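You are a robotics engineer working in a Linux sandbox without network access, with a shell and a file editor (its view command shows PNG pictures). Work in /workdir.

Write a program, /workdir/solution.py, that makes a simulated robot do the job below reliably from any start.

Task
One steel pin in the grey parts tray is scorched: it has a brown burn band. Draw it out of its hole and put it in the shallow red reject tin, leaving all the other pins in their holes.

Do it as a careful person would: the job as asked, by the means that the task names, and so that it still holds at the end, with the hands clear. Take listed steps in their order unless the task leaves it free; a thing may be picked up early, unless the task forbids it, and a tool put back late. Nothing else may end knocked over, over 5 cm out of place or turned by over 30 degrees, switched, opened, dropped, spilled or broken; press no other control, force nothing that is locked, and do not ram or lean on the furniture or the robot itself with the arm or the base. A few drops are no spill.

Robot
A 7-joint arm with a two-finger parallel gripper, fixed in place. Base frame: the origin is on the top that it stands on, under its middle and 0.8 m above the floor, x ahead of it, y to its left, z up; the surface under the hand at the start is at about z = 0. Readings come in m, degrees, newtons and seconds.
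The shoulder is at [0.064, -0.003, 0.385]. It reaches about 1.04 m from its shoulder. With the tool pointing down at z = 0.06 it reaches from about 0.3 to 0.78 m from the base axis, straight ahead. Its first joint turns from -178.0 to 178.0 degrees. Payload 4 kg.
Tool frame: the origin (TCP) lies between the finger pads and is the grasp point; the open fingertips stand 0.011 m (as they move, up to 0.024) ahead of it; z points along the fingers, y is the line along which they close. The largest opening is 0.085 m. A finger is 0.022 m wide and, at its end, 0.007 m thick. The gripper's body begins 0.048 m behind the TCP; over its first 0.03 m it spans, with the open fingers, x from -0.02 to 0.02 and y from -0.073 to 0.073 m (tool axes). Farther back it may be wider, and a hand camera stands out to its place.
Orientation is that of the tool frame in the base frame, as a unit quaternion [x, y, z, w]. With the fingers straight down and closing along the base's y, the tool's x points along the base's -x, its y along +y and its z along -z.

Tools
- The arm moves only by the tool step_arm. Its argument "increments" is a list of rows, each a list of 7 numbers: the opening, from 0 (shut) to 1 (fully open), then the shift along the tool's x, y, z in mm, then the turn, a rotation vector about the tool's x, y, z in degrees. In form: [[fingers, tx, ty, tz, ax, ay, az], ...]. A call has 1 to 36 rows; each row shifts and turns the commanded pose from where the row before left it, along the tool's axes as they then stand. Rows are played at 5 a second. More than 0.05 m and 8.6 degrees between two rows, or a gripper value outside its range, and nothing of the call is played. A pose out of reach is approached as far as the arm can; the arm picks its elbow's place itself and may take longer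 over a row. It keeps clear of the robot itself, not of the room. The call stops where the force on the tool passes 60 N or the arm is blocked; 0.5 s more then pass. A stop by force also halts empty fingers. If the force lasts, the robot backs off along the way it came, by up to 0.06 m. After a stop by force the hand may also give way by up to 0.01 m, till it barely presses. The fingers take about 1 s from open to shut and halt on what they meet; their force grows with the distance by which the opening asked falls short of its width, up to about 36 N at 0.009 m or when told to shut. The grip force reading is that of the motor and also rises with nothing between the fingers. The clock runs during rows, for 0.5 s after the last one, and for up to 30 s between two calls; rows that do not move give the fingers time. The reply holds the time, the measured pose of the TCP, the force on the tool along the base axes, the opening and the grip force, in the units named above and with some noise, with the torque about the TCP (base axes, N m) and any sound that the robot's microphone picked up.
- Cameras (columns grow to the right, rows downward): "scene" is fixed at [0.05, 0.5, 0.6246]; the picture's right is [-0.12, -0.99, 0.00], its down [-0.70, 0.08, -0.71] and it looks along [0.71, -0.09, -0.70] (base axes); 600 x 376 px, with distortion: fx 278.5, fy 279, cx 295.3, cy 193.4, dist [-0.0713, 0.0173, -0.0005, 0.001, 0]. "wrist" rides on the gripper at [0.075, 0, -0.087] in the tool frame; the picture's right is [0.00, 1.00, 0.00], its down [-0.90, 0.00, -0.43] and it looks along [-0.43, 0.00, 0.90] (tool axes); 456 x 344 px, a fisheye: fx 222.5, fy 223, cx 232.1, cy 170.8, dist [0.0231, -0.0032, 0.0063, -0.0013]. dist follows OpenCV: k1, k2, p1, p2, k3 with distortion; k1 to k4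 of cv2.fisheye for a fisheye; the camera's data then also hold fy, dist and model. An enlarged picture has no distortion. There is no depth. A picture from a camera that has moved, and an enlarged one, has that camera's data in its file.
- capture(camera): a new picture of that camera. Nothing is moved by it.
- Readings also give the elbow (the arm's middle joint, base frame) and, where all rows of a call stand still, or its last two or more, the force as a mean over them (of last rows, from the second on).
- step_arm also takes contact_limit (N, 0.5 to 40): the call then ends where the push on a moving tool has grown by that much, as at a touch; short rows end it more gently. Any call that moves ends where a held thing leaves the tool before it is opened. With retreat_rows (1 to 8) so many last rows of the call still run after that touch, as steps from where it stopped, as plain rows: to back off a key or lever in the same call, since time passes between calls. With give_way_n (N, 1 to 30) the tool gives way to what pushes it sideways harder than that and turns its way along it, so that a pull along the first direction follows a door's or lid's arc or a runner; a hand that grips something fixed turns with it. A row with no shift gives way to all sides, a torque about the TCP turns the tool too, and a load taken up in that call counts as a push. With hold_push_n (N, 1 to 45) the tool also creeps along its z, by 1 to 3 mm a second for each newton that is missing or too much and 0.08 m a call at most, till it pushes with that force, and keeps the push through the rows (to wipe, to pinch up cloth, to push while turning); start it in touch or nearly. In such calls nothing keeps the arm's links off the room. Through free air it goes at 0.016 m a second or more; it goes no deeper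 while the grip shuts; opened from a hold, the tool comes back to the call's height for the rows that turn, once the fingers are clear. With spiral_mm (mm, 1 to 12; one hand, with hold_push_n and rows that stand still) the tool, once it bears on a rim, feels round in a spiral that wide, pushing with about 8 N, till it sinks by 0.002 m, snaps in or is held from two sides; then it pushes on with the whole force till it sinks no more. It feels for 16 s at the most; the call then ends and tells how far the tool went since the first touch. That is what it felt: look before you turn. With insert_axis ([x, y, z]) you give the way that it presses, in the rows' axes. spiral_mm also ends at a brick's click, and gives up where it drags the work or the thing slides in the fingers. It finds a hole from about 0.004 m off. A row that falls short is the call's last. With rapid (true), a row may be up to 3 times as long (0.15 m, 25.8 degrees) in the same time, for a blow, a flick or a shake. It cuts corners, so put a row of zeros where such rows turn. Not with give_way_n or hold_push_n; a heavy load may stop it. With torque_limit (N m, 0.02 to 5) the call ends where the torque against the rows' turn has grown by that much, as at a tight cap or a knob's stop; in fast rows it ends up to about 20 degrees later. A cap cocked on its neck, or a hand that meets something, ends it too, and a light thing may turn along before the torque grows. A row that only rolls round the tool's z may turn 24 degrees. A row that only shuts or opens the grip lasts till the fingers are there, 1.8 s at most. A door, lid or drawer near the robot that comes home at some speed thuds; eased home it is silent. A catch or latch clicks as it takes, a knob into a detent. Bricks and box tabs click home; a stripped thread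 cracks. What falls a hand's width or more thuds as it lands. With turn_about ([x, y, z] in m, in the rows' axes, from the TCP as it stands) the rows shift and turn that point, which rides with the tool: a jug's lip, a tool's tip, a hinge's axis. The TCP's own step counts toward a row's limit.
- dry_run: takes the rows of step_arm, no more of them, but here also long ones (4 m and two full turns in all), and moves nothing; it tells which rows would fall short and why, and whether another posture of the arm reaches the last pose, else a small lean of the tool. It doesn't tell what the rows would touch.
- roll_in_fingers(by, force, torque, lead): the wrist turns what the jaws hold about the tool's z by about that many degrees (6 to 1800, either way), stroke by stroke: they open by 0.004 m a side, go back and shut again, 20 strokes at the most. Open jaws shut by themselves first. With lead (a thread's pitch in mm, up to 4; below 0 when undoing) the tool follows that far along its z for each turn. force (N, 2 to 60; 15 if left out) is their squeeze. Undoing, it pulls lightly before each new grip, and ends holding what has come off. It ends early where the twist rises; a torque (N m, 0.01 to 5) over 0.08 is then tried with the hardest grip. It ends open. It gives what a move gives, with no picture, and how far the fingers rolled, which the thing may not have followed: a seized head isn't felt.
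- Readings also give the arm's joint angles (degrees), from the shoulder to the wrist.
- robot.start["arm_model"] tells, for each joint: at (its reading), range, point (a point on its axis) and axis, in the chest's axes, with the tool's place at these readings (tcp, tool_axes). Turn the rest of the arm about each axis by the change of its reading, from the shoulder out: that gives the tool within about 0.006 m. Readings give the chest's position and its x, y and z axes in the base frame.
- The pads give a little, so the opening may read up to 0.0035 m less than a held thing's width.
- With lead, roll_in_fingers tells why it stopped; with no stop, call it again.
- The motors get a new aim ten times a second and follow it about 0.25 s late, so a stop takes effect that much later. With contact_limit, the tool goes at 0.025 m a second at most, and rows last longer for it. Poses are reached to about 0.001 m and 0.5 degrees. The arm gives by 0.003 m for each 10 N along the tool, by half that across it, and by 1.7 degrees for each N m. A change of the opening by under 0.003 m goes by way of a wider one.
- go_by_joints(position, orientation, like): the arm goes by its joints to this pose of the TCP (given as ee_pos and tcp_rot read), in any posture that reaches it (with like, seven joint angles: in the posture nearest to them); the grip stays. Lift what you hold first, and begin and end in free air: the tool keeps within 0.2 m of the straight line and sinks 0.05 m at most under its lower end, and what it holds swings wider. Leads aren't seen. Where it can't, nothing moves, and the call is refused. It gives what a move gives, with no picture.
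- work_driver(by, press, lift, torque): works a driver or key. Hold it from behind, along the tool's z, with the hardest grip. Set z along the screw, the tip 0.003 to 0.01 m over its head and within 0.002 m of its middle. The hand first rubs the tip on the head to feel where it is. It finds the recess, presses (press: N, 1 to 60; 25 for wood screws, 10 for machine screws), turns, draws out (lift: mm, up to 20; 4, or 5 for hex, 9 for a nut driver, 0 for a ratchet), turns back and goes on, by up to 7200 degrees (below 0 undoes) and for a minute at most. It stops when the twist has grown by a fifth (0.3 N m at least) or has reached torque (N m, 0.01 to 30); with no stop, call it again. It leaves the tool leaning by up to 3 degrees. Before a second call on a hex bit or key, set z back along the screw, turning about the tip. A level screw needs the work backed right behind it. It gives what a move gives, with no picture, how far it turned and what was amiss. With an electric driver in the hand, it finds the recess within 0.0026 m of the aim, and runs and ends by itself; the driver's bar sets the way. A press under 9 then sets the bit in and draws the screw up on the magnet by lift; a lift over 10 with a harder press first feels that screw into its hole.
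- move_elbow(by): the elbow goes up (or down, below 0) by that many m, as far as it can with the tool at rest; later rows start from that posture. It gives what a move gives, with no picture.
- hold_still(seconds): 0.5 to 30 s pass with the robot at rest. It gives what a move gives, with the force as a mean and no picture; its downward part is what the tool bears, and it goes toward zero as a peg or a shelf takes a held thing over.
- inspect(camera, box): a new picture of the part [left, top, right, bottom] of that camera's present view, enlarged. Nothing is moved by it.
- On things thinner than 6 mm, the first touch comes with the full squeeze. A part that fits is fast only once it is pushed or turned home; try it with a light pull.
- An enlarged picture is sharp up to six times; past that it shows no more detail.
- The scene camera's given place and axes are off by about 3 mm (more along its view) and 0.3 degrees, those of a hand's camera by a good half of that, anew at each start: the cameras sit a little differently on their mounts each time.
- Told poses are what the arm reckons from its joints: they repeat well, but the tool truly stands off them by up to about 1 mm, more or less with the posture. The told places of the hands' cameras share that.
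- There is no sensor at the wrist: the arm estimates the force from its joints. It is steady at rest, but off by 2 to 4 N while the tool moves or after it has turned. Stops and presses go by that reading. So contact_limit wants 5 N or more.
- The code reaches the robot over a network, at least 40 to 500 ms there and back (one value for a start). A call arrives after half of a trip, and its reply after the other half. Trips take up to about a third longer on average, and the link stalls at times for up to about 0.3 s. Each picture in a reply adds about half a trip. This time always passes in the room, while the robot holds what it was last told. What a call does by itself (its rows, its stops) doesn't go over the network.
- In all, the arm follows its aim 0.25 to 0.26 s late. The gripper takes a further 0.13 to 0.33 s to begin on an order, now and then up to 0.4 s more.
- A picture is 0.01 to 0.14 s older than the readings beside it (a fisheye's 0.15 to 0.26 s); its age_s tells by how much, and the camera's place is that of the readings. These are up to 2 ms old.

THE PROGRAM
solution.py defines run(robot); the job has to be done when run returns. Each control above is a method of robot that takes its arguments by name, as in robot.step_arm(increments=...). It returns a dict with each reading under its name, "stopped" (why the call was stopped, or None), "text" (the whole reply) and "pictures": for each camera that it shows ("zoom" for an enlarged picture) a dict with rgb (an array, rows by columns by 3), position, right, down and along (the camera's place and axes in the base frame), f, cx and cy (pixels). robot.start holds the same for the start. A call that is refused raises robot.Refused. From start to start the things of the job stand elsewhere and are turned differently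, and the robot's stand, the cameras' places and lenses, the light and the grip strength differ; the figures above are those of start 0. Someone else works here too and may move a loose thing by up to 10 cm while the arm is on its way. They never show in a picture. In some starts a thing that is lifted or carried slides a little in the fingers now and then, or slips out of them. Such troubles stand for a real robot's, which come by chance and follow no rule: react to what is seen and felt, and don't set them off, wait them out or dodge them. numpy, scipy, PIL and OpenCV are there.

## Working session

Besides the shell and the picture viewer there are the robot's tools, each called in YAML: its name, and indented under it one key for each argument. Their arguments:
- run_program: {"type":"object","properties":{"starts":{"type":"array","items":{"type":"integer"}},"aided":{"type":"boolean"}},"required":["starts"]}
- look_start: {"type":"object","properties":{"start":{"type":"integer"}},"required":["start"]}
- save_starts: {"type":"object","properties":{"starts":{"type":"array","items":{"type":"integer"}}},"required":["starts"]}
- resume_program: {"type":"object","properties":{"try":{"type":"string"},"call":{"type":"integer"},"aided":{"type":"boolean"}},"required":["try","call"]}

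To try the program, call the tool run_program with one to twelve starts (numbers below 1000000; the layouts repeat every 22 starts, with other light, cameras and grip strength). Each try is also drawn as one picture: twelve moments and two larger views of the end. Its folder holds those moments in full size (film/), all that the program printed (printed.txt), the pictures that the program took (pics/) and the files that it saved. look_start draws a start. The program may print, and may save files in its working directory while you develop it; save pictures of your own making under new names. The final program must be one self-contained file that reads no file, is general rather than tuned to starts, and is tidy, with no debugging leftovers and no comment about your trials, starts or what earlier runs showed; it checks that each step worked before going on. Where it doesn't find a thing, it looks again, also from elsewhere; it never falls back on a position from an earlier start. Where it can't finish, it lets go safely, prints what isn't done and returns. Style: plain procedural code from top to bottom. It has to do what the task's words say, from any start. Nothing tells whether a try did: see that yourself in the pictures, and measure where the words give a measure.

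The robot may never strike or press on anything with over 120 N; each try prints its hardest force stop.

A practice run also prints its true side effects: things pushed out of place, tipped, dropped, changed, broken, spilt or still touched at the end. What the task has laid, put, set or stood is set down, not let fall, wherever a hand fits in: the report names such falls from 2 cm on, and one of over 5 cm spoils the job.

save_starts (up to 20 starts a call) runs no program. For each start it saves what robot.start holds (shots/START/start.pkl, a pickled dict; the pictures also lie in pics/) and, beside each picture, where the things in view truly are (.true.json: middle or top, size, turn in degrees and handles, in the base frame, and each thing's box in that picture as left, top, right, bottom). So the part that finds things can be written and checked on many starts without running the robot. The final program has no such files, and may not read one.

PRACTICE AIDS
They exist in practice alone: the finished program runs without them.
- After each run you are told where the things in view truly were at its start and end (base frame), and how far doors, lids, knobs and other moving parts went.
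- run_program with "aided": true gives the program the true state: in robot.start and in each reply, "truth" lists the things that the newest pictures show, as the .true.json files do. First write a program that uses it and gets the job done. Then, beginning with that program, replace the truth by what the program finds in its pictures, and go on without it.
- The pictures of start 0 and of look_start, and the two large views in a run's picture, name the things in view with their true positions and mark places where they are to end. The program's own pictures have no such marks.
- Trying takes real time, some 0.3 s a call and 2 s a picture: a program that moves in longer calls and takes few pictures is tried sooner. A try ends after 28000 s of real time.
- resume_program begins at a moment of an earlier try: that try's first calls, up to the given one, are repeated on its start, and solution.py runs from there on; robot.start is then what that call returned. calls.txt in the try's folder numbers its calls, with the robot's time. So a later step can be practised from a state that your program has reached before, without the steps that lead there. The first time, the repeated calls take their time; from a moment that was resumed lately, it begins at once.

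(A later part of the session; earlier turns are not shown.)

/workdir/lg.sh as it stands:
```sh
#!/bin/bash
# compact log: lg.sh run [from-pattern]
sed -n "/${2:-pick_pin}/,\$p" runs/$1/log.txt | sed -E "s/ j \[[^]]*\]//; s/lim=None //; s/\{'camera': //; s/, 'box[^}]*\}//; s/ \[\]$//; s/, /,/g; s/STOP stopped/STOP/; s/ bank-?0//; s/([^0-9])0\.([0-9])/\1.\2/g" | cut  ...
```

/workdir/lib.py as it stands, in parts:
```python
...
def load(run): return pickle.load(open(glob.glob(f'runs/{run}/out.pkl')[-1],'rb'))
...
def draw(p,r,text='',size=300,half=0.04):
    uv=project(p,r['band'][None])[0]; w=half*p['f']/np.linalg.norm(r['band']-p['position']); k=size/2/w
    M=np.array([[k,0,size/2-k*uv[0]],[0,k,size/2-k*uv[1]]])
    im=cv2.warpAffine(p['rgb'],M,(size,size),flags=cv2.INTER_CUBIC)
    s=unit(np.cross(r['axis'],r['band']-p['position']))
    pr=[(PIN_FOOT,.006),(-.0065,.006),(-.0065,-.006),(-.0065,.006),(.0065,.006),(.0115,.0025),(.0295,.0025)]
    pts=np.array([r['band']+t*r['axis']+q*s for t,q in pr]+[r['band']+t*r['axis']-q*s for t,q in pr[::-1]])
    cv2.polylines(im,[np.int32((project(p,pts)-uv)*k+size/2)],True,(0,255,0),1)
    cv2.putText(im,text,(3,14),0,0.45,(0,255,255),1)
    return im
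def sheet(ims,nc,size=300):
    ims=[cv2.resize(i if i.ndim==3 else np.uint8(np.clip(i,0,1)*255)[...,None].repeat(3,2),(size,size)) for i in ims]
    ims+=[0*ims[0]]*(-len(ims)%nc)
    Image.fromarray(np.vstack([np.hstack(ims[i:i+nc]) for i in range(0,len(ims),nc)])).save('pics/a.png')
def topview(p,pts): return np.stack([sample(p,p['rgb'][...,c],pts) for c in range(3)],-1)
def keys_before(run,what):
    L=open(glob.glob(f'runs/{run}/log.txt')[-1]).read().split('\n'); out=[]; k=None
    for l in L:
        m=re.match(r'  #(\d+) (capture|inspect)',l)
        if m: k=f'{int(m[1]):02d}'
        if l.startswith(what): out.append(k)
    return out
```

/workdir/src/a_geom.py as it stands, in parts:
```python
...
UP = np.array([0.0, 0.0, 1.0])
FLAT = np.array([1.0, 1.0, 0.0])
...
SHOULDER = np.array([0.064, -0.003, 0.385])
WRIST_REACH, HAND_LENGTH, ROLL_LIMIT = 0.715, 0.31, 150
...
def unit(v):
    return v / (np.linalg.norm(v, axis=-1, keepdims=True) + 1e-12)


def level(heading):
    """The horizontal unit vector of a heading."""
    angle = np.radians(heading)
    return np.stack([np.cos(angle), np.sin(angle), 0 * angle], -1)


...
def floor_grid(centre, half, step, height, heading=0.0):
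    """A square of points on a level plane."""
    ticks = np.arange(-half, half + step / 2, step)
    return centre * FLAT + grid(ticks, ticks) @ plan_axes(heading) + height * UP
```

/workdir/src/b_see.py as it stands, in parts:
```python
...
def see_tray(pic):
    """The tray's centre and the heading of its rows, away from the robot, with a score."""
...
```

run_program:
  starts: [400,401,402,403,404,405,406,407,408,409,410,418]

```text
start 400: the program ran to its end; ended at 88 s after 44 calls; force stops 0; side effects: none; picture: runs/014_start400/film.png
truly, at the start (base frame, m): scorched pin middle [0.451, 0.614, 0.056], turned 57.0 degrees; reject tin middle [0.185, 0.595, 0.018], turned -17.0 degrees; broken pin stub middle [0.165, 0.593, 0.01], turned -37.0 degrees; broken pin stub middle [0.151, 0.616, 0.01], turned -3.0 degrees; pin rack middle [0.18, 0.315, 0.013], turned 0.0 degrees; broken pin stub middle [0.201, 0.597, 0.01], turned -11.0 degrees; broken pin stub middle [0.218, 0.573, 0.01], turned -26.0 degrees
truly, at the end (base frame, m): scorched pin middle [0.183, 0.594, 0.01], turned 2.0 degrees; reject tin middle [0.185, 0.595, 0.018], turned -17.0 degrees; broken pin stub middle [0.211, 0.592, 0.01], turned 169.0 degrees; broken pin stub middle [0.151, 0.616, 0.01], turned -3.0 degrees; broken pin stub middle [0.165, 0.593, 0.01], turned -37.0 degrees; broken pin stub middle [0.218, 0.573, 0.01], turned -27.0 degrees; steel pin middle [0.45, 0.678, 0.056], turned 37.0 degrees; steel pin middle [0.45, 0.646, 0.056], turned 47.0 degrees; steel pin middle [0.47, 0.678, 0.056], turned 74.0 degrees; steel pin middle [0.471, 0.646, 0.056], turned 84.0 degrees; steel pin middle [0.471, 0.614, 0.056], turned 94.0 degrees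; steel pin middle [0.491, 0.647, 0.056], turned 121.0 degrees; steel pin middle [0.491, 0.615, 0.056], turned 131.0 degrees; steel pin middle [0.512, 0.615, 0.056], turned 168.0 degrees; steel pin middle [0.532, 0.615, 0.056], turned -155.0 degrees; steel pin middle [0.552, 0.616, 0.056], turned -118.0 degrees
Done: the scorched pin lies in the reject tin.

start 401: the program ran to its end; ended at 104 s after 46 calls; force stops 0; side effects: none; picture: runs/014_start401/film.png
truly, at the start (base frame, m): scorched pin middle [0.614, -0.551, 0.056], turned -33.0 degrees; reject tin middle [0.477, -0.208, 0.018], turned 66.0 degrees; pin rack middle [0.315, -0.28, 0.013], turned -90.0 degrees; broken pin stub middle [0.452, -0.239, 0.01], turned 80.0 degrees; parts tray middle [0.552, -0.669, 0.02], turned -89.0 degrees
truly, at the end (base frame, m): scorched pin middle [0.468, -0.215, 0.014], turned 24.0 degrees; reject tin middle [0.477, -0.208, 0.018], turned 66.0 degrees; broken pin stub middle [0.502, -0.178, 0.01], turned 57.0 degrees; broken pin stub middle [0.471, -0.236, 0.01], turned 54.0 degrees; broken pin stub middle [0.477, -0.192, 0.01], turned 72.0 degrees; broken pin stub middle [0.452, -0.24, 0.01], turned 79.0 degrees; pin rack middle [0.315, -0.28, 0.013], turned -90.0 degrees; steel pin middle [0.646, -0.55, 0.056], turned -43.0 degrees; steel pin middle [0.678, -0.55, 0.056], turned -53.0 degrees; steel pin middle [0.614, -0.571, 0.056], turned 4.0 degrees; steel pin middle [0.646, -0.571, 0.056], turned -6.0 degrees; steel pin middle [0.678, -0.57, 0.056], turned -16.0 degrees; steel pin middle [0.615, -0.592, 0.056], turned 41.0 degrees; steel pin middle [0.678, -0.59, 0.056], turned 21.0 degrees; steel pin middle [0.615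, -0.612, 0.056], turned 78.0 degrees; parts tray middle [0.552, -0.669, 0.02], turned -89.0 degrees
Done: the scorched pin lies in the reject tin.

start 402: the program ran to its end; ended at 86 s after 44 calls; force stops 0; side effects: none; picture: runs/014_start402/film.png
truly, at the start (base frame, m): scorched pin middle [0.501, 0.614, 0.056], turned 57.0 degrees; reject tin middle [0.189, 0.601, 0.018], turned -10.0 degrees; broken pin stub middle [0.153, 0.617, 0.01], turned 4.0 degrees; broken pin stub middle [0.17, 0.597, 0.01], turned -30.0 degrees
truly, at the end (base frame, m): scorched pin middle [0.194, 0.602, 0.01], turned 13.0 degrees; reject tin middle [0.189, 0.601, 0.018], turned -10.0 degrees; broken pin stub middle [0.224, 0.584, 0.01], turned -19.0 degrees; broken pin stub middle [0.211, 0.602, 0.01], turned 1.0 degrees; broken pin stub middle [0.17, 0.597, 0.01], turned -30.0 degrees; broken pin stub middle [0.153, 0.617, 0.01], turned 4.0 degrees; pin rack middle [0.23, 0.315, 0.013], turned 0.0 degrees; steel pin middle [0.5, 0.646, 0.056], turned 47.0 degrees; steel pin middle [0.521, 0.614, 0.056], turned 94.0 degrees; steel pin middle [0.541, 0.615, 0.056], turned 131.0 degrees; steel pin middle [0.562, 0.615, 0.056], turned 168.0 degrees; steel pin middle [0.582, 0.615, 0.056], turned -155.0 degrees; steel pin middle [0.602, 0.616, 0.056], turned -118.0 degrees; parts tray middle [0.618, 0.553, 0.02], turned 1.0 degrees; steel pin middle [0.623, 0.616, 0.056], turned -81.0 degrees
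Done: the scorched pin lies in the reject tin.

start 403: the program ran to its end; ended at 80 s after 44 calls; force stops 0; side effects: none; picture: runs/014_start403/film.png
truly, at the start (base frame, m): scorched pin middle [0.451, 0.614, 0.056], turned 57.0 degrees; reject tin middle [0.13, 0.584, 0.018], turned -115.0 degrees; parts tray middle [0.568, 0.553, 0.02], turned 1.0 degrees; wash gun middle [0.799, 0.524, 0.463], turned -1.0 degrees; steel pin middle [0.491, 0.615, 0.056], turned 131.0 degrees; steel pin middle [0.512, 0.615, 0.056], turned 168.0 degrees; steel pin middle [0.471, 0.614, 0.056], turned 94.0 degrees; pin rack middle [0.18, 0.315, 0.013], turned 0.0 degrees; steel pin middle [0.532, 0.615, 0.056], turned -155.0 degrees; steel pin middle [0.552, 0.616, 0.056], turned -118.0 degrees; steel pin middle [0.573, 0.616, 0.056], turned -81.0 degrees; steel pin middle [0.593, 0.617, 0.056], turned -44.0 degrees
truly, at the end (base frame, m): scorched pin middle [0.135, 0.595, 0.014], turned 5.0 degrees; reject tin middle [0.13, 0.584, 0.018], turned -115.0 degrees; broken pin stub middle [0.13, 0.568, 0.01], turned -109.0 degrees; broken pin stub middle [0.104, 0.555, 0.01], turned -124.0 degrees; broken pin stub middle [0.117, 0.592, 0.01], turned 47.0 degrees; broken pin stub middle [0.155, 0.615, 0.01], turned -101.0 degrees; pin rack middle [0.18, 0.315, 0.013], turned 0.0 degrees; steel pin middle [0.45, 0.646, 0.056], turned 47.0 degrees; steel pin middle [0.471, 0.614, 0.056], turned 94.0 degrees; steel pin middle [0.45, 0.678, 0.056], turned 37.0 degrees; steel pin middle [0.471, 0.646, 0.056], turned 84.0 degrees; steel pin middle [0.491, 0.615, 0.056], turned 131.0 degrees; steel pin middle [0.47, 0.678, 0.056], turned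 74.0 degrees; steel pin middle [0.491, 0.647, 0.056], turned 121.0 degrees; steel pin middle [0.512, 0.615, 0.056], turned 168.0 degrees; steel pin middle [0.49, 0.678, 0.056], turned 111.0 degrees
Done: the scorched pin lies in the reject tin.

start 404: the program ran to its end; ended at 89 s after 41 calls; force stops 0; side effects: none; picture: runs/014_start404/film.png
truly, at the start (base frame, m): scorched pin middle [0.451, 0.614, 0.056], turned 57.0 degrees; reject tin middle [0.146, 0.693, 0.018], turned 147.0 degrees; pin rack middle [0.18, 0.315, 0.013], turned 0.0 degrees; broken pin stub middle [0.13, 0.695, 0.01], turned 153.0 degrees; broken pin stub middle [0.173, 0.664, 0.01], turned 161.0 degrees; broken pin stub middle [0.12, 0.723, 0.01], turned 138.0 degrees; broken pin stub middle [0.165, 0.689, 0.01], turned 127.0 degrees
truly, at the end (base frame, m): scorched pin middle [0.144, 0.698, 0.01], turned 1.0 degrees; reject tin middle [0.146, 0.693, 0.018], turned 147.0 degrees; broken pin stub middle [0.173, 0.664, 0.01], turned 161.0 degrees; broken pin stub middle [0.165, 0.689, 0.01], turned 127.0 degrees; broken pin stub middle [0.128, 0.696, 0.01], turned 155.0 degrees; broken pin stub middle [0.12, 0.723, 0.01], turned 138.0 degrees; steel pin middle [0.45, 0.646, 0.056], turned 47.0 degrees; steel pin middle [0.45, 0.678, 0.056], turned 37.0 degrees; pin rack middle [0.18, 0.315, 0.013], turned 0.0 degrees; steel pin middle [0.471, 0.614, 0.056], turned 94.0 degrees; steel pin middle [0.471, 0.646, 0.056], turned 84.0 degrees; steel pin middle [0.47, 0.678, 0.056], turned 74.0 degrees; steel pin middle [0.491, 0.615, 0.056], turned 131.0 degrees; steel pin middle [0.491, 0.647, 0.056], turned 121.0 degrees; steel pin middle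 [0.49, 0.678, 0.056], turned 111.0 degrees; steel pin middle [0.512, 0.615, 0.056], turned 168.0 degrees
Done: the scorched pin lies in the reject tin.

start 405: the program ran to its end; ended at 92 s after 41 calls; force stops 0; side effects: none; picture: runs/014_start405/film.png
truly, at the start (base frame, m): scorched pin middle [0.451, 0.614, 0.056], turned 57.0 degrees; reject tin middle [0.146, 0.662, 0.018], turned 72.0 degrees; steel pin middle [0.471, 0.614, 0.056], turned 94.0 degrees; pin rack middle [0.18, 0.315, 0.013], turned 0.0 degrees; steel pin middle [0.491, 0.615, 0.056], turned 131.0 degrees; parts tray middle [0.568, 0.553, 0.02], turned 1.0 degrees; steel pin middle [0.512, 0.615, 0.056], turned 168.0 degrees; steel pin middle [0.45, 0.646, 0.056], turned 47.0 degrees; steel pin middle [0.532, 0.615, 0.056], turned -155.0 degrees; steel pin middle [0.471, 0.646, 0.056], turned 84.0 degrees; steel pin middle [0.491, 0.647, 0.056], turned 121.0 degrees; steel pin middle [0.552, 0.616, 0.056], turned -118.0 degrees; steel pin middle [0.511, 0.647, 0.056], turned 158.0 degrees; steel pin middle [0.573, 0.616, 0.056], turned -81.0 degrees; steel pin middle [0.531, 0.647, 0.056], turned -165.0 degrees; steel pin middle [0.45, 0.678, 0.056], turned 37.0 degrees
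truly, at the end (base frame, m): scorched pin middle [0.137, 0.651, 0.02], turned 18.0 degrees; reject tin middle [0.146, 0.662, 0.018], turned 72.0 degrees; broken pin stub middle [0.124, 0.628, 0.01], turned 86.0 degrees; broken pin stub middle [0.148, 0.639, 0.01], turned 62.0 degrees; broken pin stub middle [0.144, 0.678, 0.01], turned 78.0 degrees; broken pin stub middle [0.168, 0.694, 0.01], turned 63.0 degrees; pin rack middle [0.18, 0.315, 0.013], turned 0.0 degrees; steel pin middle [0.45, 0.678, 0.056], turned 37.0 degrees; steel pin middle [0.471, 0.614, 0.056], turned 94.0 degrees; steel pin middle [0.471, 0.646, 0.056], turned 84.0 degrees; steel pin middle [0.47, 0.678, 0.056], turned 74.0 degrees; steel pin middle [0.491, 0.615, 0.056], turned 131.0 degrees; steel pin middle [0.491, 0.647, 0.056], turned 121.0 degrees; steel pin middle [0.49, 0.678, 0.056], turned 111.0 degrees; steel pin middle [0.512, 0.615, 0.056], turned 168.0 degrees; steel pin middle [0.511, 0.647, 0.056], turned 158.0 degrees
Done: the scorched pin lies in the reject tin.

start 406: the program ran to its end; ended at 80 s after 41 calls; force stops 0; side effects: none; picture: runs/014_start406/film.png
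truly, at the start (base frame, m): scorched pin middle [0.501, 0.614, 0.056], turned 57.0 degrees; reject tin middle [0.206, 0.655, 0.018], turned -152.0 degrees; pin rack middle [0.23, 0.315, 0.013], turned 0.0 degrees
truly, at the end (base frame, m): scorched pin middle [0.188, 0.656, 0.01], turned -19.0 degrees; reject tin middle [0.206, 0.655, 0.018], turned -152.0 degrees; broken pin stub middle [0.203, 0.636, 0.01], turned -143.0 degrees; broken pin stub middle [0.168, 0.647, 0.01], turned -161.0 degrees; broken pin stub middle [0.219, 0.67, 0.01], turned -172.0 degrees; broken pin stub middle [0.245, 0.664, 0.01], turned -138.0 degrees; pin rack middle [0.23, 0.315, 0.013], turned 0.0 degrees; steel pin middle [0.5, 0.646, 0.056], turned 47.0 degrees; steel pin middle [0.5, 0.678, 0.056], turned 37.0 degrees; steel pin middle [0.521, 0.614, 0.056], turned 94.0 degrees; steel pin middle [0.521, 0.646, 0.056], turned 84.0 degrees; steel pin middle [0.52, 0.678, 0.056], turned 74.0 degrees; steel pin middle [0.541, 0.615, 0.056], turned 131.0 degrees; steel pin middle [0.541, 0.647, 0.056], turned 121.0 degrees; steel pin middle [0.54, 0.678, 0.056], turned 111.0 degrees; steel pin middle [0.562, 0.615, 0.056], turned 168.0 degrees
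Done: the scorched pin lies in the reject tin.

start 407: the program ran to its end; ended at 97 s after 46 calls; force stops 0; side effects: none; picture: runs/014_start407/film.png
truly, at the start (base frame, m): scorched pin middle [0.501, 0.614, 0.056], turned 57.0 degrees; reject tin middle [0.331, 0.565, 0.018], turned 103.0 degrees; pin rack middle [0.23, 0.315, 0.013], turned 0.0 degrees; broken pin stub middle [0.33, 0.525, 0.01], turned 117.0 degrees; broken pin stub middle [0.321, 0.578, 0.01], turned 108.0 degrees; broken pin stub middle [0.342, 0.549, 0.01], turned 83.0 degrees; broken pin stub middle [0.334, 0.604, 0.01], turned 94.0 degrees
truly, at the end (base frame, m): scorched pin middle [0.323, 0.546, 0.01], turned 63.0 degrees; reject tin middle [0.331, 0.565, 0.018], turned 102.0 degrees; broken pin stub middle [0.334, 0.604, 0.01], turned 93.0 degrees; broken pin stub middle [0.322, 0.578, 0.01], turned 108.0 degrees; broken pin stub middle [0.346, 0.554, 0.01], turned 74.0 degrees; broken pin stub middle [0.329, 0.525, 0.01], turned 116.0 degrees; steel pin middle [0.5, 0.646, 0.056], turned 47.0 degrees; steel pin middle [0.5, 0.678, 0.056], turned 37.0 degrees; steel pin middle [0.521, 0.614, 0.056], turned 94.0 degrees; steel pin middle [0.521, 0.646, 0.056], turned 84.0 degrees; steel pin middle [0.52, 0.678, 0.056], turned 74.0 degrees; steel pin middle [0.541, 0.615, 0.056], turned 131.0 degrees; steel pin middle [0.541, 0.647, 0.056], turned 121.0 degrees; steel pin middle [0.54, 0.678, 0.056], turned 111.0 degrees; steel pin middle [0.562, 0.615, 0.056], turned 168.0 degrees; steel pin middle [0.561, 0.647, 0.056], turned 158.0 degrees
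Done: the scorched pin lies in the reject tin.

start 408: the program ran to its end; ended at 100 s after 42 calls; force stops 0; side effects: none; picture: runs/014_start408/film.png
truly, at the start (base frame, m): scorched pin middle [0.614, -0.551, 0.056], turned -33.0 degrees; reject tin middle [0.592, -0.323, 0.018], turned 29.0 degrees; pin rack middle [0.315, -0.28, 0.013], turned -90.0 degrees; broken pin stub middle [0.553, -0.333, 0.01], turned 43.0 degrees; broken pin stub middle [0.601, -0.31, 0.01], turned 35.0 degrees; broken pin stub middle [0.58, -0.339, 0.01], turned 9.0 degrees; broken pin stub middle [0.63, -0.315, 0.01], turned 20.0 degrees
truly, at the end (base frame, m): scorched pin middle [0.596, -0.327, 0.01], turned -118.0 degrees; reject tin middle [0.592, -0.323, 0.018], turned 29.0 degrees; broken pin stub middle [0.553, -0.333, 0.01], turned 43.0 degrees; broken pin stub middle [0.58, -0.339, 0.01], turned 9.0 degrees; broken pin stub middle [0.603, -0.309, 0.01], turned 38.0 degrees; broken pin stub middle [0.63, -0.315, 0.01], turned 20.0 degrees; pin rack middle [0.315, -0.28, 0.013], turned -90.0 degrees; steel pin middle [0.646, -0.55, 0.056], turned -43.0 degrees; steel pin middle [0.614, -0.571, 0.056], turned 4.0 degrees; steel pin middle [0.646, -0.571, 0.056], turned -6.0 degrees; steel pin middle [0.678, -0.55, 0.056], turned -53.0 degrees; steel pin middle [0.615, -0.592, 0.056], turned 41.0 degrees; steel pin middle [0.678, -0.57, 0.056], turned -16.0 degrees; steel pin middle [0.646, -0.591, 0.056], turned 31.0 degrees; steel pin middle [0.615, -0.612, 0.056], turned 78.0 degrees; steel pin middle [0.678, -0.59, 0.056], turned 21.0 degrees
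Done: the scorched pin lies in the reject tin.

start 409: the program ran to its end; ended at 79 s after 42 calls; force stops 0; side effects: none; picture: runs/014_start409/film.png
truly, at the start (base frame, m): scorched pin middle [0.451, 0.614, 0.056], turned 57.0 degrees; reject tin middle [0.13, 0.64, 0.018], turned -41.0 degrees; broken pin stub middle [0.151, 0.607, 0.01], turned -50.0 degrees; broken pin stub middle [0.111, 0.646, 0.01], turned -61.0 degrees; broken pin stub middle [0.145, 0.636, 0.01], turned -35.0 degrees; broken pin stub middle [0.107, 0.673, 0.01], turned -27.0 degrees; pin rack middle [0.18, 0.315, 0.013], turned 0.0 degrees
truly, at the end (base frame, m): scorched pin middle [0.132, 0.625, 0.019], turned 80.0 degrees; reject tin middle [0.13, 0.64, 0.018], turned -41.0 degrees; broken pin stub middle [0.151, 0.607, 0.01], turned -50.0 degrees; broken pin stub middle [0.148, 0.634, 0.01], turned -28.0 degrees; broken pin stub middle [0.111, 0.646, 0.01], turned -61.0 degrees; broken pin stub middle [0.107, 0.673, 0.01], turned -27.0 degrees; pin rack middle [0.18, 0.315, 0.013], turned 0.0 degrees; steel pin middle [0.45, 0.646, 0.056], turned 47.0 degrees; steel pin middle [0.45, 0.678, 0.056], turned 37.0 degrees; steel pin middle [0.471, 0.614, 0.056], turned 94.0 degrees; steel pin middle [0.471, 0.646, 0.056], turned 84.0 degrees; steel pin middle [0.47, 0.678, 0.056], turned 74.0 degrees; steel pin middle [0.491, 0.615, 0.056], turned 131.0 degrees; steel pin middle [0.491, 0.647, 0.056], turned 121.0 degrees; steel pin middle [0.49, 0.678, 0.056], turned 111.0 degrees; steel pin middle [0.512, 0.615, 0.056], turned 168.0 degrees
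Done: the scorched pin lies in the reject tin.

start 410: the program ran to its end; ended at 88 s after 44 calls; force stops 0; side effects: none; picture: runs/014_start410/film.png
truly, at the start (base frame, m): scorched pin middle [0.501, 0.614, 0.056], turned 57.0 degrees; reject tin middle [0.245, 0.5, 0.018], turned -142.0 degrees; broken pin stub middle [0.209, 0.485, 0.01], turned -151.0 degrees; broken pin stub middle [0.238, 0.486, 0.01], turned -136.0 degrees; broken pin stub middle [0.255, 0.517, 0.01], turned -162.0 degrees; pin rack middle [0.23, 0.315, 0.013], turned 0.0 degrees; broken pin stub middle [0.281, 0.516, 0.01], turned -128.0 degrees
truly, at the end (base frame, m): scorched pin middle [0.258, 0.503, 0.01], turned 41.0 degrees; reject tin middle [0.245, 0.5, 0.018], turned -142.0 degrees; broken pin stub middle [0.238, 0.486, 0.01], turned -136.0 degrees; broken pin stub middle [0.209, 0.485, 0.01], turned -151.0 degrees; broken pin stub middle [0.282, 0.517, 0.01], turned -128.0 degrees; broken pin stub middle [0.265, 0.521, 0.01], turned 16.0 degrees; pin rack middle [0.23, 0.315, 0.013], turned 0.0 degrees; steel pin middle [0.521, 0.614, 0.056], turned 94.0 degrees; steel pin middle [0.5, 0.646, 0.056], turned 47.0 degrees; steel pin middle [0.541, 0.615, 0.056], turned 131.0 degrees; steel pin middle [0.521, 0.646, 0.056], turned 84.0 degrees; steel pin middle [0.5, 0.678, 0.056], turned 37.0 degrees; steel pin middle [0.562, 0.615, 0.056], turned 168.0 degrees; steel pin middle [0.541, 0.647, 0.056], turned 121.0 degrees; steel pin middle [0.52, 0.678, 0.056], turned 74.0 degrees; steel pin middle [0.582, 0.615, 0.056], turned -155.0 degrees
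Done: the scorched pin lies in the reject tin.

start 418: the program ran to its end; ended at 138 s after 66 calls; force stops 0; side effects: none; picture: runs/014_start418/film.png
truly, at the start (base frame, m): scorched pin middle [0.501, 0.614, 0.056], turned 57.0 degrees; reject tin middle [0.314, 0.505, 0.018], turned 26.0 degrees
truly, at the end (base frame, m): scorched pin middle [0.315, 0.509, 0.01], turned 36.0 degrees; reject tin middle [0.314, 0.505, 0.018], turned 26.0 degrees; broken pin stub middle [0.331, 0.519, 0.01], turned 32.0 degrees; broken pin stub middle [0.353, 0.512, 0.01], turned 17.0 degrees; broken pin stub middle [0.301, 0.49, 0.01], turned 6.0 degrees; broken pin stub middle [0.275, 0.497, 0.01], turned 40.0 degrees; steel pin middle [0.5, 0.646, 0.056], turned 47.0 degrees; steel pin middle [0.521, 0.614, 0.056], turned 94.0 degrees; steel pin middle [0.5, 0.678, 0.056], turned 37.0 degrees; steel pin middle [0.521, 0.646, 0.056], turned 84.0 degrees; steel pin middle [0.541, 0.615, 0.056], turned 131.0 degrees; steel pin middle [0.52, 0.678, 0.056], turned 74.0 degrees; steel pin middle [0.541, 0.647, 0.056], turned 121.0 degrees; steel pin middle [0.562, 0.615, 0.056], turned 168.0 degrees; steel pin middle [0.54, 0.678, 0.056], turned 111.0 degrees; steel pin middle [0.561, 0.647, 0.056], turned 158.0 degrees
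Done: the scorched pin lies in the reject tin.
```

```bash
cd /workdir && cat > slips.sh <<'E'
#!/bin/bash
for d in runs/$1_*; do echo "$(basename $d) slides: $(grep '< see_slide' $d/log.txt | awk '{print $3}' | tr '\n' ' ') picks: $(grep '< pick_pin' $d/log.txt | awk '{print $3}'| tr '\n' ' ') inplace: $(grep '< tin_in_place' $d/log.txt | awk '{print $3}'| tr '\n' ' ') tri: $(grep '< triang' $d/log.txt | sed 's/.*score=0\.\(..\).*/\1/' | tr '\n' ' ') tray: $(grep '< see_tray' $d/log.txt | sed 's/.*score=0\.\(..\).*/\1/' | tr '\n' ' ') reach: $(grep -c 'out of reach' $d/log.txt) $(grep -o -i 'thud' $d/log.txt | tr '\n' ' ')"; done
E
chmod +x slips.sh; ./slips.sh 014; ./lg.sh 014_start418 pick_pin | head -18; ./lg.sh 011_start209 pick_pin | head -16 | tail -8
```

```text
014_start400 slides: -0.0020  picks: True  inplace: True  tri: 69 57  tray: 11 07 11 28 52  reach: 0 
014_start401 slides: 0.0000  picks: True  inplace: True  tri: 70 59  tray: 24 22 30 37  reach: 0 
014_start402 slides: -0.0020  picks: True  inplace: True  tri: 64 73  tray: 42 07 54 50  reach: 0 
014_start403 slides: -0.0140 0.0000  picks: True  inplace: True True  tri: 73 71  tray: 69 55 63  reach: 0 
014_start404 slides: -0.0040  picks: True  inplace: True  tri: 72 65  tray: 76 08 60  reach: 0 
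014_start405 slides: -0.0020  picks: True  inplace: True  tri: 69 74  tray: 42 46 50  reach: 0 
014_start406 slides: 0.0000  picks: True  inplace: True  tri: 69 63  tray: 74 32 48  reach: 0 
014_start407 slides: 0.0000  picks: True  inplace: True  tri: 63 72  tray: 17 09 08 27 33  reach: 0 
014_start408 slides: 0.0000  picks: True  inplace: True  tri: 68 76  tray: 14 41 52  reach: 0 
014_start409 slides: -0.0020  picks: True  inplace: True  tri: 69 60  tray: 74 23 57  reach: 0 
014_start410 slides: -0.0140 0.0010  picks: True  inplace: True True  tri: 70 58  tray: 76 06 49  reach: 0 
014_start418 slides: -0.0020  picks: False True  inplace: True  tri: 68 69 73  tray: 29 57 62 62  reach: 0 
> pick_pin (,{band=[.4994,.6149,.0608] axis=[-.0306,-.012,.9995] score=.6879})
< stands_in_hole True
< plan_grip ([.4891,.6147,.068],R(h1 lean35))
  #15 t=37.9 rows=3 [.4828,.6412,.1546] R(h1 lean26) F [.3,1.8,3.0] op .0209 .0  
  #16 t=39.5 rows=3 [.4659,.6142,.1184] R(h1 lean35) F [-1.4,-.4,3.7] op .0209 .2  
  #17 t=40.8 rows=2 [.467,.6143,.1012] R(h1 lean35) F [.2,-.3,1.5] op .0209 .0  
  #18 inspect 'wrist'
< see_pins {band=[.5086,.6149,.055] axis=[.178,-.0028,.984] score=.7163 spot=[.4994,.6149,.0608]}[.17]
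  #19 t=42.8 rows=1 lim=8 [.4658,.6141,.1006] R(h1 lean35) F [1.0,1.5,1.7] op .0209 .1  
  #20 t=45.8 rows=11 lim=8 [.4884,.6145,.0684] R(h1 lean35) F [-1.3,-1.8,-2.6] op .0209 .1  
  #21 t=47.7 rows=3 [.4883,.6145,.0681] R(h1 lean35) F [-.6,-.5,-1.9] op .0116 24.7  
  #22 t=50.3 rows=9 lim=15 [.4893,.6145,.1028] R(h1 lean35) F [.8,.3,-.5] op .0048 22.3  
  #23 t=52.1 rows=9 lim=6 [.4901,.6146,.0979] R(h1 lean35) F [-.1,-2.8,-.3] op .0048 22.0 STOP in row 5: the force on the tool changed by as much as was asked; the comman
  #24 t=54.3 rows=3 [.4891,.6148,.098] R(h1 lean35) F [1.3,-1.4,-.6] op .0209 .0  
  #25 t=56.4 rows=6 [.4658,.614,.1314] R(h1 lean35) F [2.4,-.1,-.2] op .0209 .0  
< pick_pin False
> measure_tray ()
  #26 t=57.6 rows=2 [.4663,.6138,.1471] R(h1 lean35) F [-.3,.7,-2.1] op .0209 .0  
  #22 t=42.9 rows=1 lim=8 [.4671,.6133,.1014] R(h1 lean35) F [-.6,-.7,.1] op .0208 .1  
  #23 t=45.8 rows=11 lim=8 [.4913,.6136,.0674] R(h0 lean35) F [-.4,.3,1.2] op .0208 .1  
  #24 t=47.8 rows=3 [.4911,.6136,.0675] R(h0 lean35) F [-.4,.7,.9] op .0115 32.8  
  #25 t=50.3 rows=9 lim=15 [.4896,.6138,.1037] R(h0 lean35) F [1.5,.1,-3.6] op .0048 17.4  
  #26 t=51.6 rows=9 lim=6 [.4898,.6142,.1034] R(h0 lean35) F [-1.0,.2,1.3] op .0048 30.4 STOP in row 3: the force on the tool changed by as much as was asked; the command
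  #27 t=53.3 rows=3 [.49,.6136,.1033] R(h0 lean35) F [-.7,1.1,.9] op .0208 .0  
  #28 t=55.2 rows=6 [.4667,.6137,.136] R(h1 lean35) F [-.3,.2,2.4] op .0208 .2  
< pick_pin False
```

```bash
cd /workdir && grep -m3 'out of reach' runs/013_start1/log.txt | cut -c1-420; cat > t1.py <<'E'
from lib import *
ims=[]
o=load('013_start4'); c=np.array([0.561,0.552,0]); 
ks=[k for k,v in o.items() if v['pic'].get('model')=='fisheye' and k.isdigit() and int(k)>50]
for k in ks[:8]:
    p=o[k]['pic']
    if k==ks[0]: print(see_tray(o[keys_before('013_start4','< see_tray')[-1]]['pic']))
    pts=floor_grid(c-0.19*level(1.),0.09,0.0005,0.025,1.0)
    im=np.ascontiguousarray(topview(p,pts)); 
    for a in range(0,361,20): im[a,::4]=(0,255,0); im[::4,a]=(0,255,0)
    cv2.putText(im,k+str(np.round(p['position']-c+0.19*level(1.),2)),(3,14),0,0.45,(0,255,255),1); ims.append(im)
sheet(ims,4,361)
E
python t1.py
```

```text
  #39 t=90.9 rows=36 lim=None [0.6062, -0.4622, 0.0877] R(h99 lean3 bank-25) j [-30, 77, 57, 56, 94, -75, -176] F [-0.8, -1.8, -4.2] op 0.0208 0.0  ['out of reach, approached as far as the arm can: row 29 (row 29: joint 7 at its end (1 is at the shoulder); short by 0.001 m and 7.0 degrees)']
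  #40 t=91.8 rows=3 lim=None [0.6062, -0.4625, 0.0879] R(h100 lean3 bank-25) j [-30, 77, 57, 56, 94, -75, -175] F [-1.2, -2.0, -4.1] op 0.0208 0.1  ['out of reach, approached as far as the arm can: row 1 (row 1: joint 7 at its end (1 is at the shoulder); short by 0.001 m and 7.0 degrees)']
  #42 t=93.7 rows=12 lim=8 [0.6061, -0.4625, 0.088] R(h99 lean3 bank-25) j [-30, 77, 57, 57, 94, -75, -176] F [0.1, -0.2, -0.5] op 0.0208 0.0  ['out of reach, approached as far as the arm can: row 1 (row 1: joint 7 at its end (1 is at the shoulder); short by 0.002 m and 6.0 degrees)']
{'score': 0.44594383239746094, 'centre': array([0.56, 0.55, 0.  ]), 'heading': 0.5}
```

View /workdir/pics/a.png

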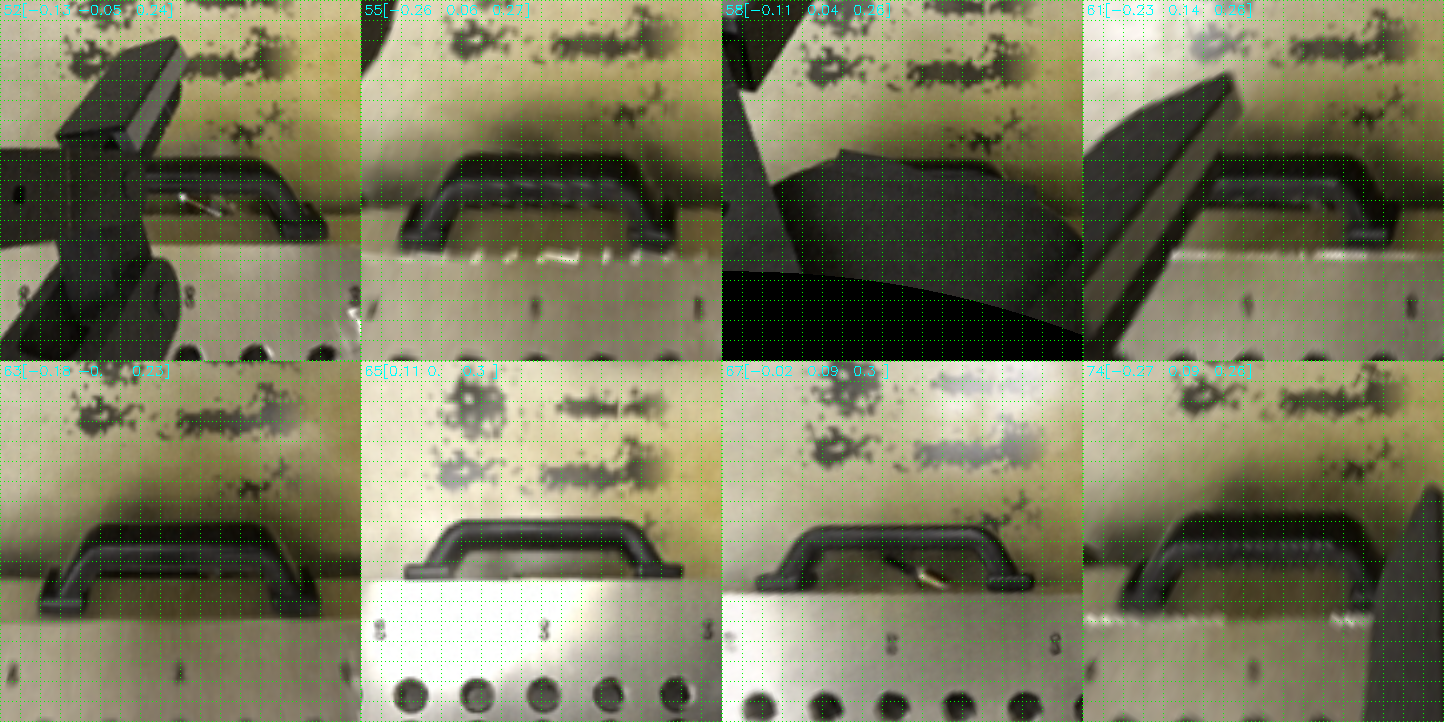

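```bash
cd /workdir && cat > t2.py <<'E'
import re,glob,numpy as np,sys
for f in sorted(glob.glob(f'runs/{sys.argv[1]}_*/log.txt')):
    J=np.array([eval(m) for m in re.findall(r' j (\[[^]]*\])',open(f).read())])
    print(f[5:-8],' '.join(f'j{i+1}[{J[:,i].min()},{J[:,i].max()}]' for i in (2,3,4,5,6)))
E
python t2.py '01[24]' | grep -v xxx; grep -o '#[0-9]* t=.* F' runs/013_start1/log.txt | sed 's/t=[^ ]* //; s/lim=[^ ]* //' | head -30 | cut -c1-110; python - <<'E'
import pickle,glob
s=pickle.load(open(glob.glob('/workdir/shots/*/start.pkl')[0],'rb')); print(s['arm_model'])
E
```

```text
012_start301 j3[-64,-30] j4[40,96] j5[30,77] j6[16,80] j7[24,98]
012_start302 j3[-32,19] j4[40,91] j5[-20,27] j6[21,76] j7[79,104]
012_start303 j3[-32,22] j4[45,101] j5[-31,23] j6[22,70] j7[84,116]
012_start304 j3[-35,24] j4[25,104] j5[-38,23] j6[7,89] j7[45,114]
012_start305 j3[-58,-24] j4[22,94] j5[20,72] j6[26,92] j7[54,118]
012_start306 j3[-58,27] j4[48,128] j5[25,158] j6[-51,62] j7[-110,98]
012_start307 j3[-64,-1] j4[46,114] j5[6,53] j6[-26,73] j7[2,94]
012_start308 j3[-48,28] j4[39,120] j5[-40,45] j6[-30,62] j7[36,113]
012_start309 j3[-55,32] j4[30,108] j5[32,155] j6[-97,61] j7[-95,98]
012_start311 j3[-48,39] j4[27,115] j5[32,148] j6[-100,63] j7[-52,96]
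014_start400 j3[-46,23] j4[43,110] j5[-17,38] j6[-24,76] j7[27,123]
014_start401 j3[-58,-27] j4[47,105] j5[25,74] j6[50,84] j7[72,125]
014_start402 j3[-51,3] j4[42,108] j5[3,52] j6[-19,72] j7[16,95]
014_start403 j3[-52,6] j4[50,111] j5[2,47] j6[-19,68] j7[27,91]
014_start404 j3[-41,15] j4[31,96] j5[-12,34] j6[-8,84] j7[24,96]
014_start405 j3[-34,25] j4[48,101] j5[-27,20] j6[6,75] j7[69,102]
014_start406 j3[-54,11] j4[45,104] j5[2,53] j6[-12,80] j7[-19,95]
014_start407 j3[-38,17] j4[35,111] j5[-28,26] j6[5,69] j7[84,126]
014_start408 j3[-54,1] j4[46,107] j5[5,64] j6[-20,72] j7[-4,105]
014_start409 j3[-35,26] j4[43,106] j5[-43,21] j6[9,75] j7[86,120]
014_start410 j3[-54,20] j4[44,125] j5[-19,55] j6[-31,60] j7[26,111]
014_start418 j3[-48,-14] j4[33,114] j5[18,61] j6[9,71] j7[31,100]
#2 rows=36 [0.5002, -0.5284, 0.2204] R(h-104 lean24 bank6) j [-59, 55, -36, 69, 59, 58, 85] F
#3 rows=2 [0.5133, -0.5388, 0.213] R(h-89 lean26 bank-0) j [-58, 57, -36, 66, 62, 59, 99] F
#4 rows=1 [0.5127, -0.5386, 0.2107] R(h-90 lean26 bank0) j [-58, 57, -36, 67, 62, 58, 98] F
#6 rows=17 [0.4915, -0.3448, 0.1302] R(h-159 lean-35 bank0) j [-87, 65, -52, 97, 27, 26, 57] F
#7 rows=1 [0.4914, -0.3452, 0.1258] R(h-160 lean-35 bank-0) j [-87, 65, -52, 97, 27, 26, 57] F
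#9 rows=1 [0.4914, -0.345, 0.1296] R(h-160 lean-35 bank-0) j [-87, 65, -52, 97, 27, 26, 57] F
#10 rows=18 [0.5482, -0.4756, 0.1995] R(h-89 lean35 bank0) j [-43, 53, -22, 78, 67, 52, 78] F
#13 rows=5 [0.641, -0.5195, 0.1614] R(h-90 lean35 bank-0) j [-38, 69, -23, 47, 62, 60, 93] F
#14 rows=1 [0.6396, -0.52, 0.1511] R(h-89 lean35 bank0) j [-38, 70, -23, 48, 62, 58, 92] F
#16 rows=3 [0.6395, -0.5195, 0.151] R(h-89 lean35 bank0) j [-39, 70, -24, 48, 64, 59, 92] F
#17 rows=3 [0.6134, -0.5185, 0.1177] R(h-89 lean35 bank0) j [-40, 69, -21, 56, 66, 53, 85] F
#18 rows=2 [0.6134, -0.5185, 0.1009] R(h-90 lean35 bank0) j [-40, 71, -21, 56, 67, 52, 84] F
#20 rows=1 [0.6124, -0.5186, 0.1013] R(h-90 lean35 bank0) j [-40, 71, -20, 56, 67, 52, 84] F
#21 rows=11 [0.6128, -0.5406, 0.0665] R(h-89 lean35 bank-0) j [-41, 76, -20, 51, 66, 50, 87] F
#22 rows=3 [0.6132, -0.5403, 0.0666] R(h-89 lean35 bank-0) j [-41, 76, -20, 51, 66, 50, 87] F
#23 rows=10 [0.6117, -0.5415, 0.1025] R(h-89 lean35 bank-0) j [-42, 72, -22, 52, 67, 53, 88] F
#24 rows=5 [0.6114, -0.4815, 0.1026] R(h-89 lean35 bank-0) j [-38, 68, -20, 62, 68, 52, 78] F
#25 rows=22 [0.6025, -0.2838, 0.0764] R(h160 lean-35 bank0) j [-19, 56, 18, 108, 44, -25, -42] F
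#27 rows=3 [0.6025, -0.2838, 0.0763] R(h160 lean-35 bank0) j [-19, 56, 18, 108, 44, -25, -42] F
#28 rows=1 [0.6022, -0.2838, 0.0812] R(h160 lean-35 bank0) j [-19, 55, 18, 109, 44, -25, -42] F
#29 rows=9 [0.4953, -0.3441, 0.125] R(h-159 lean-35 bank0) j [-48, 52, 15, 99, 108, -49, -44] F
#31 rows=1 [0.4955, -0.3438, 0.1283] R(h-159 lean-35 bank0) j [-47, 51, 15, 99, 108, -49, -45] F
#32 rows=17 [0.5989, -0.2744, 0.184] R(h-69 lean9 bank-0) j [-6, 51, 34, 77, 155, -53, -27] F
#35 rows=9 [0.6277, -0.4645, 0.1159] R(h-69 lean8 bank-0) j [-29, 72, 31, 39, 153, -66, -22] F
#36 rows=1 [0.6294, -0.465, 0.1101] R(h-69 lean9 bank-0) j [-29, 73, 31, 38, 153, -66, -22] F
#38 rows=3 [0.6294, -0.4646, 0.1096] R(h-69 lean9 bank-0) j [-29, 73, 31, 38, 153, -66, -22] F
#39 rows=36 [0.6062, -0.4622, 0.0877] R(h99 lean3 bank-25) j [-30, 77, 57, 56, 94, -75, -176] F
#40 rows=3 [0.6062, -0.4625, 0.0879] R(h100 lean3 bank-25) j [-30, 77, 57, 56, 94, -75, -175] F
#42 rows=12 [0.6061, -0.4625, 0.088] R(h99 lean3 bank-25) j [-30, 77, 57, 57, 94, -75, -176] F
#43 rows=12 [0.6072, -0.462, 0.0891] R(h99 lean3 bank-26) j [-30, 77, 57, 57, 94, -75, -175] F
{'at': [-7.19, 41.76, 33.25, 75.52, -22.92, 69.27, -138.29], 'range': [[-175.0, 175.0], [-126.0, 126.0], [-175.0, 175.0], [2.0, 145.0], [-175.0, 175.0], [-117.0, 117.0], [-175.0, 175.0]], 'point': [[0.06, 0.0, -0.1283], [0.0593, -0.0053, 0.0], [0.1975, -0.0292, 0.157], [0.3398, -0.0418, 0.3116], [0.4886, -0.1667, 0.2357], [0.5626, -0.2325, 0.1984], [0.5628, -0.2327, 0.0309]], 'axis': [[0.0, 0.0, 1.0], [0.1251, 0.9921, 0.0], [-0.6608, 0.0833, -0.7459], [0.5104, 0.7786, -0.3651], [-0.6981, 0.6231, 0.3527], [0.6657, 0.7463, -0.0008], [-0.0005, 0.0015, 1.0]], 'slides': [False, False, False, False, False, False, False], 'tcp': [0.5629, -0.2329, -0.1111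], 'tool_axes': [[-1.0, 0.0005, -0.0005], [0.0005, 1.0, -0.0015], [0.0005, -0.0015, -1.0]]}
```

```bash
cd /workdir && cat > t3.py <<'E'
from lib import *
def bend(tcp,axes):
    arm=tcp-HAND_LENGTH*axes[...,2]-SHOULDER; d=np.linalg.norm(arm)
    fore=np.degrees(np.arccos(np.clip((0.314**2+d*d-0.42**2)/(2*0.314*d),-1,1))-np.arcsin(arm[2]/d))
    out=unit(arm*FLAT); z=axes[:,2]
    return round(np.degrees(np.arctan2(-z[2],z@out))-fore), round(np.degrees(np.arcsin(z@np.cross(UP,out))))
for f in sorted(glob.glob(f'runs/{sys.argv[1]}_*/log.txt')):
    L=[]
    for m in re.finditer(r'#(\d+) t=.*? (\[[^]]*\]) R\(h(-?\d+) lean(-?\d+) bank(-?\d+)\) j (\[[^]]*\])',open(f).read()):
        R=Rotation.from_euler('ZYX',[int(m[3]),180-int(m[4]),0],degrees=True).as_matrix(); j=eval(m[6]); b=bend(np.array(eval(m[2])),R)
        e=(b,j[4],j[5])
        if not L or abs(L[-1][0][0]-b[0])+abs(L[-1][0][1]-b[1])>14: L.append(e)
    print(f[5:-8],' '.join(f'{b[0]},{b[1]}:{a}/{c}' for b,a,c in L))
E
python t3.py '01[24]'
```

```text
012_start301 51,-20:68/70 11,29:45/19 30,-29:75/58 62,35:32/66 10,29:31/16 73,-9:47/80 57,-9:50/68
012_start302 50,-23:24/53 19,31:-20/22 40,-33:27/43 25,31:-14/29 78,-9:13/76 60,-9:14/59
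012_start303 52,-23:23/53 19,34:-23/23 40,-33:23/42 55,-33:21/56 61,33:-14/60 20,34:-31/24 62,-9:3/61
012_start304 50,-23:23/52 5,28:-19/7 40,-33:20/42 54,-32:18/57 64,34:-18/63 4,28:-38/9 66,-9:2/66 88,24:-18/88 88,-6:-8/87 48,-25:19/48 87,16:-12/87 73,17:-14/72 88,-7:-3/89
012_start305 55,-21:60/61 24,34:31/28 30,-29:69/54 91,28:26/91 22,34:20/26 58,-9:43/67 41,-8:48/53
012_start306 57,-22:58/61 48,33:25/50 30,-29:70/55 -37,3:140/54 47,33:153/-49 48,0:158/-50
012_start307 52,-23:44/59 24,34:6/24 40,-33:46/50 -20,8:14/-21 22,34:48/32 58,0:51/72
012_start308 51,-23:9/50 20,24:-39/26 48,-23:9/48 42,-32:11/44 -28,5:-16/-30 18,34:19/22 49,-9:38/57 34,-9:45/43
012_start309 52,-21:62/60 22,34:32/27 30,-29:70/55 -18,7:130/34 22,34:133/-32 48,-5:155/-50 92,21:137/-97
012_start311 50,-23:60/58 8,32:33/11 30,-29:66/52 -22,-1:37/-29 7,32:91/-50 45,-4:148/-50 87,20:133/-94
014_start400 63,0:9/63 55,-24:23/57 10,32:-17/14 40,-34:24/43 -19,3:-16/-20 10,32:20/13 61,-9:36/67
014_start401 47,-22:63/57 67,27:26/69 30,-29:72/56 76,17:34/82 66,27:25/68 36,-8:49/50
014_start402 40,-22:42/48 11,32:3/14 39,-33:42/49 55,-33:38/61 41,-32:41/49 -15,10:8/-15 11,33:36/17 62,-9:46/72 44,-9:51/56
014_start403 49,-24:38/56 16,34:2/18 40,-34:41/48 -13,21:14/-11 -21,14:6/-19 16,34:30/19 60,-8:42/68 43,-8:46/54
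014_start404 48,-24:30/52 13,30:-12/15 40,-34:32/45 -4,6:-11/-4 11,29:13/14 83,-9:31/84 58,-9:33/62
014_start405 50,-24:19/50 10,30:-27/13 42,-34:20/43 7,26:-20/10 75,-9:7/75 54,-9:8/54
014_start406 51,-23:43/59 17,32:4/19 39,-33:45/49 54,-33:41/60 40,-32:45/49 -9,-7:3/-9 4,28:46/8 72,0:48/80 51,0:52/65
014_start407 64,0:5/64 50,-24:22/52 2,30:-20/5 49,-24:21/50 65,-24:19/64 45,-32:26/47 46,35:-13/47 2,30:-28/6 57,-9:9/58
014_start408 58,-22:42/55 10,32:6/13 30,-29:48/42 45,-28:43/54 31,-30:46/43 -17,2:6/-17 10,32:47/17 54,-8:58/72 39,-8:63/61
014_start409 50,-24:21/51 6,29:-24/10 41,-34:20/42 76,32:-15/74 5,30:-43/12 67,-9:-4/66 47,-9:-4/46
014_start410 51,-22:20/52 40,26:-19/41 40,-33:25/43 55,-33:22/57 40,-32:22/45 -31,7:-6/-31 20,35:33/26 49,-9:46/60 31,-9:54/46
014_start418 51,-23:52/62 20,24:19/22 48,-23:53/61 65,-23:51/71 43,-32:60/57 50,-23:52/60 20,25:18/21 49,-22:54/60 36,-19:57/48 43,-32:59/57 7,31:37/13 52,-8:47/64
```

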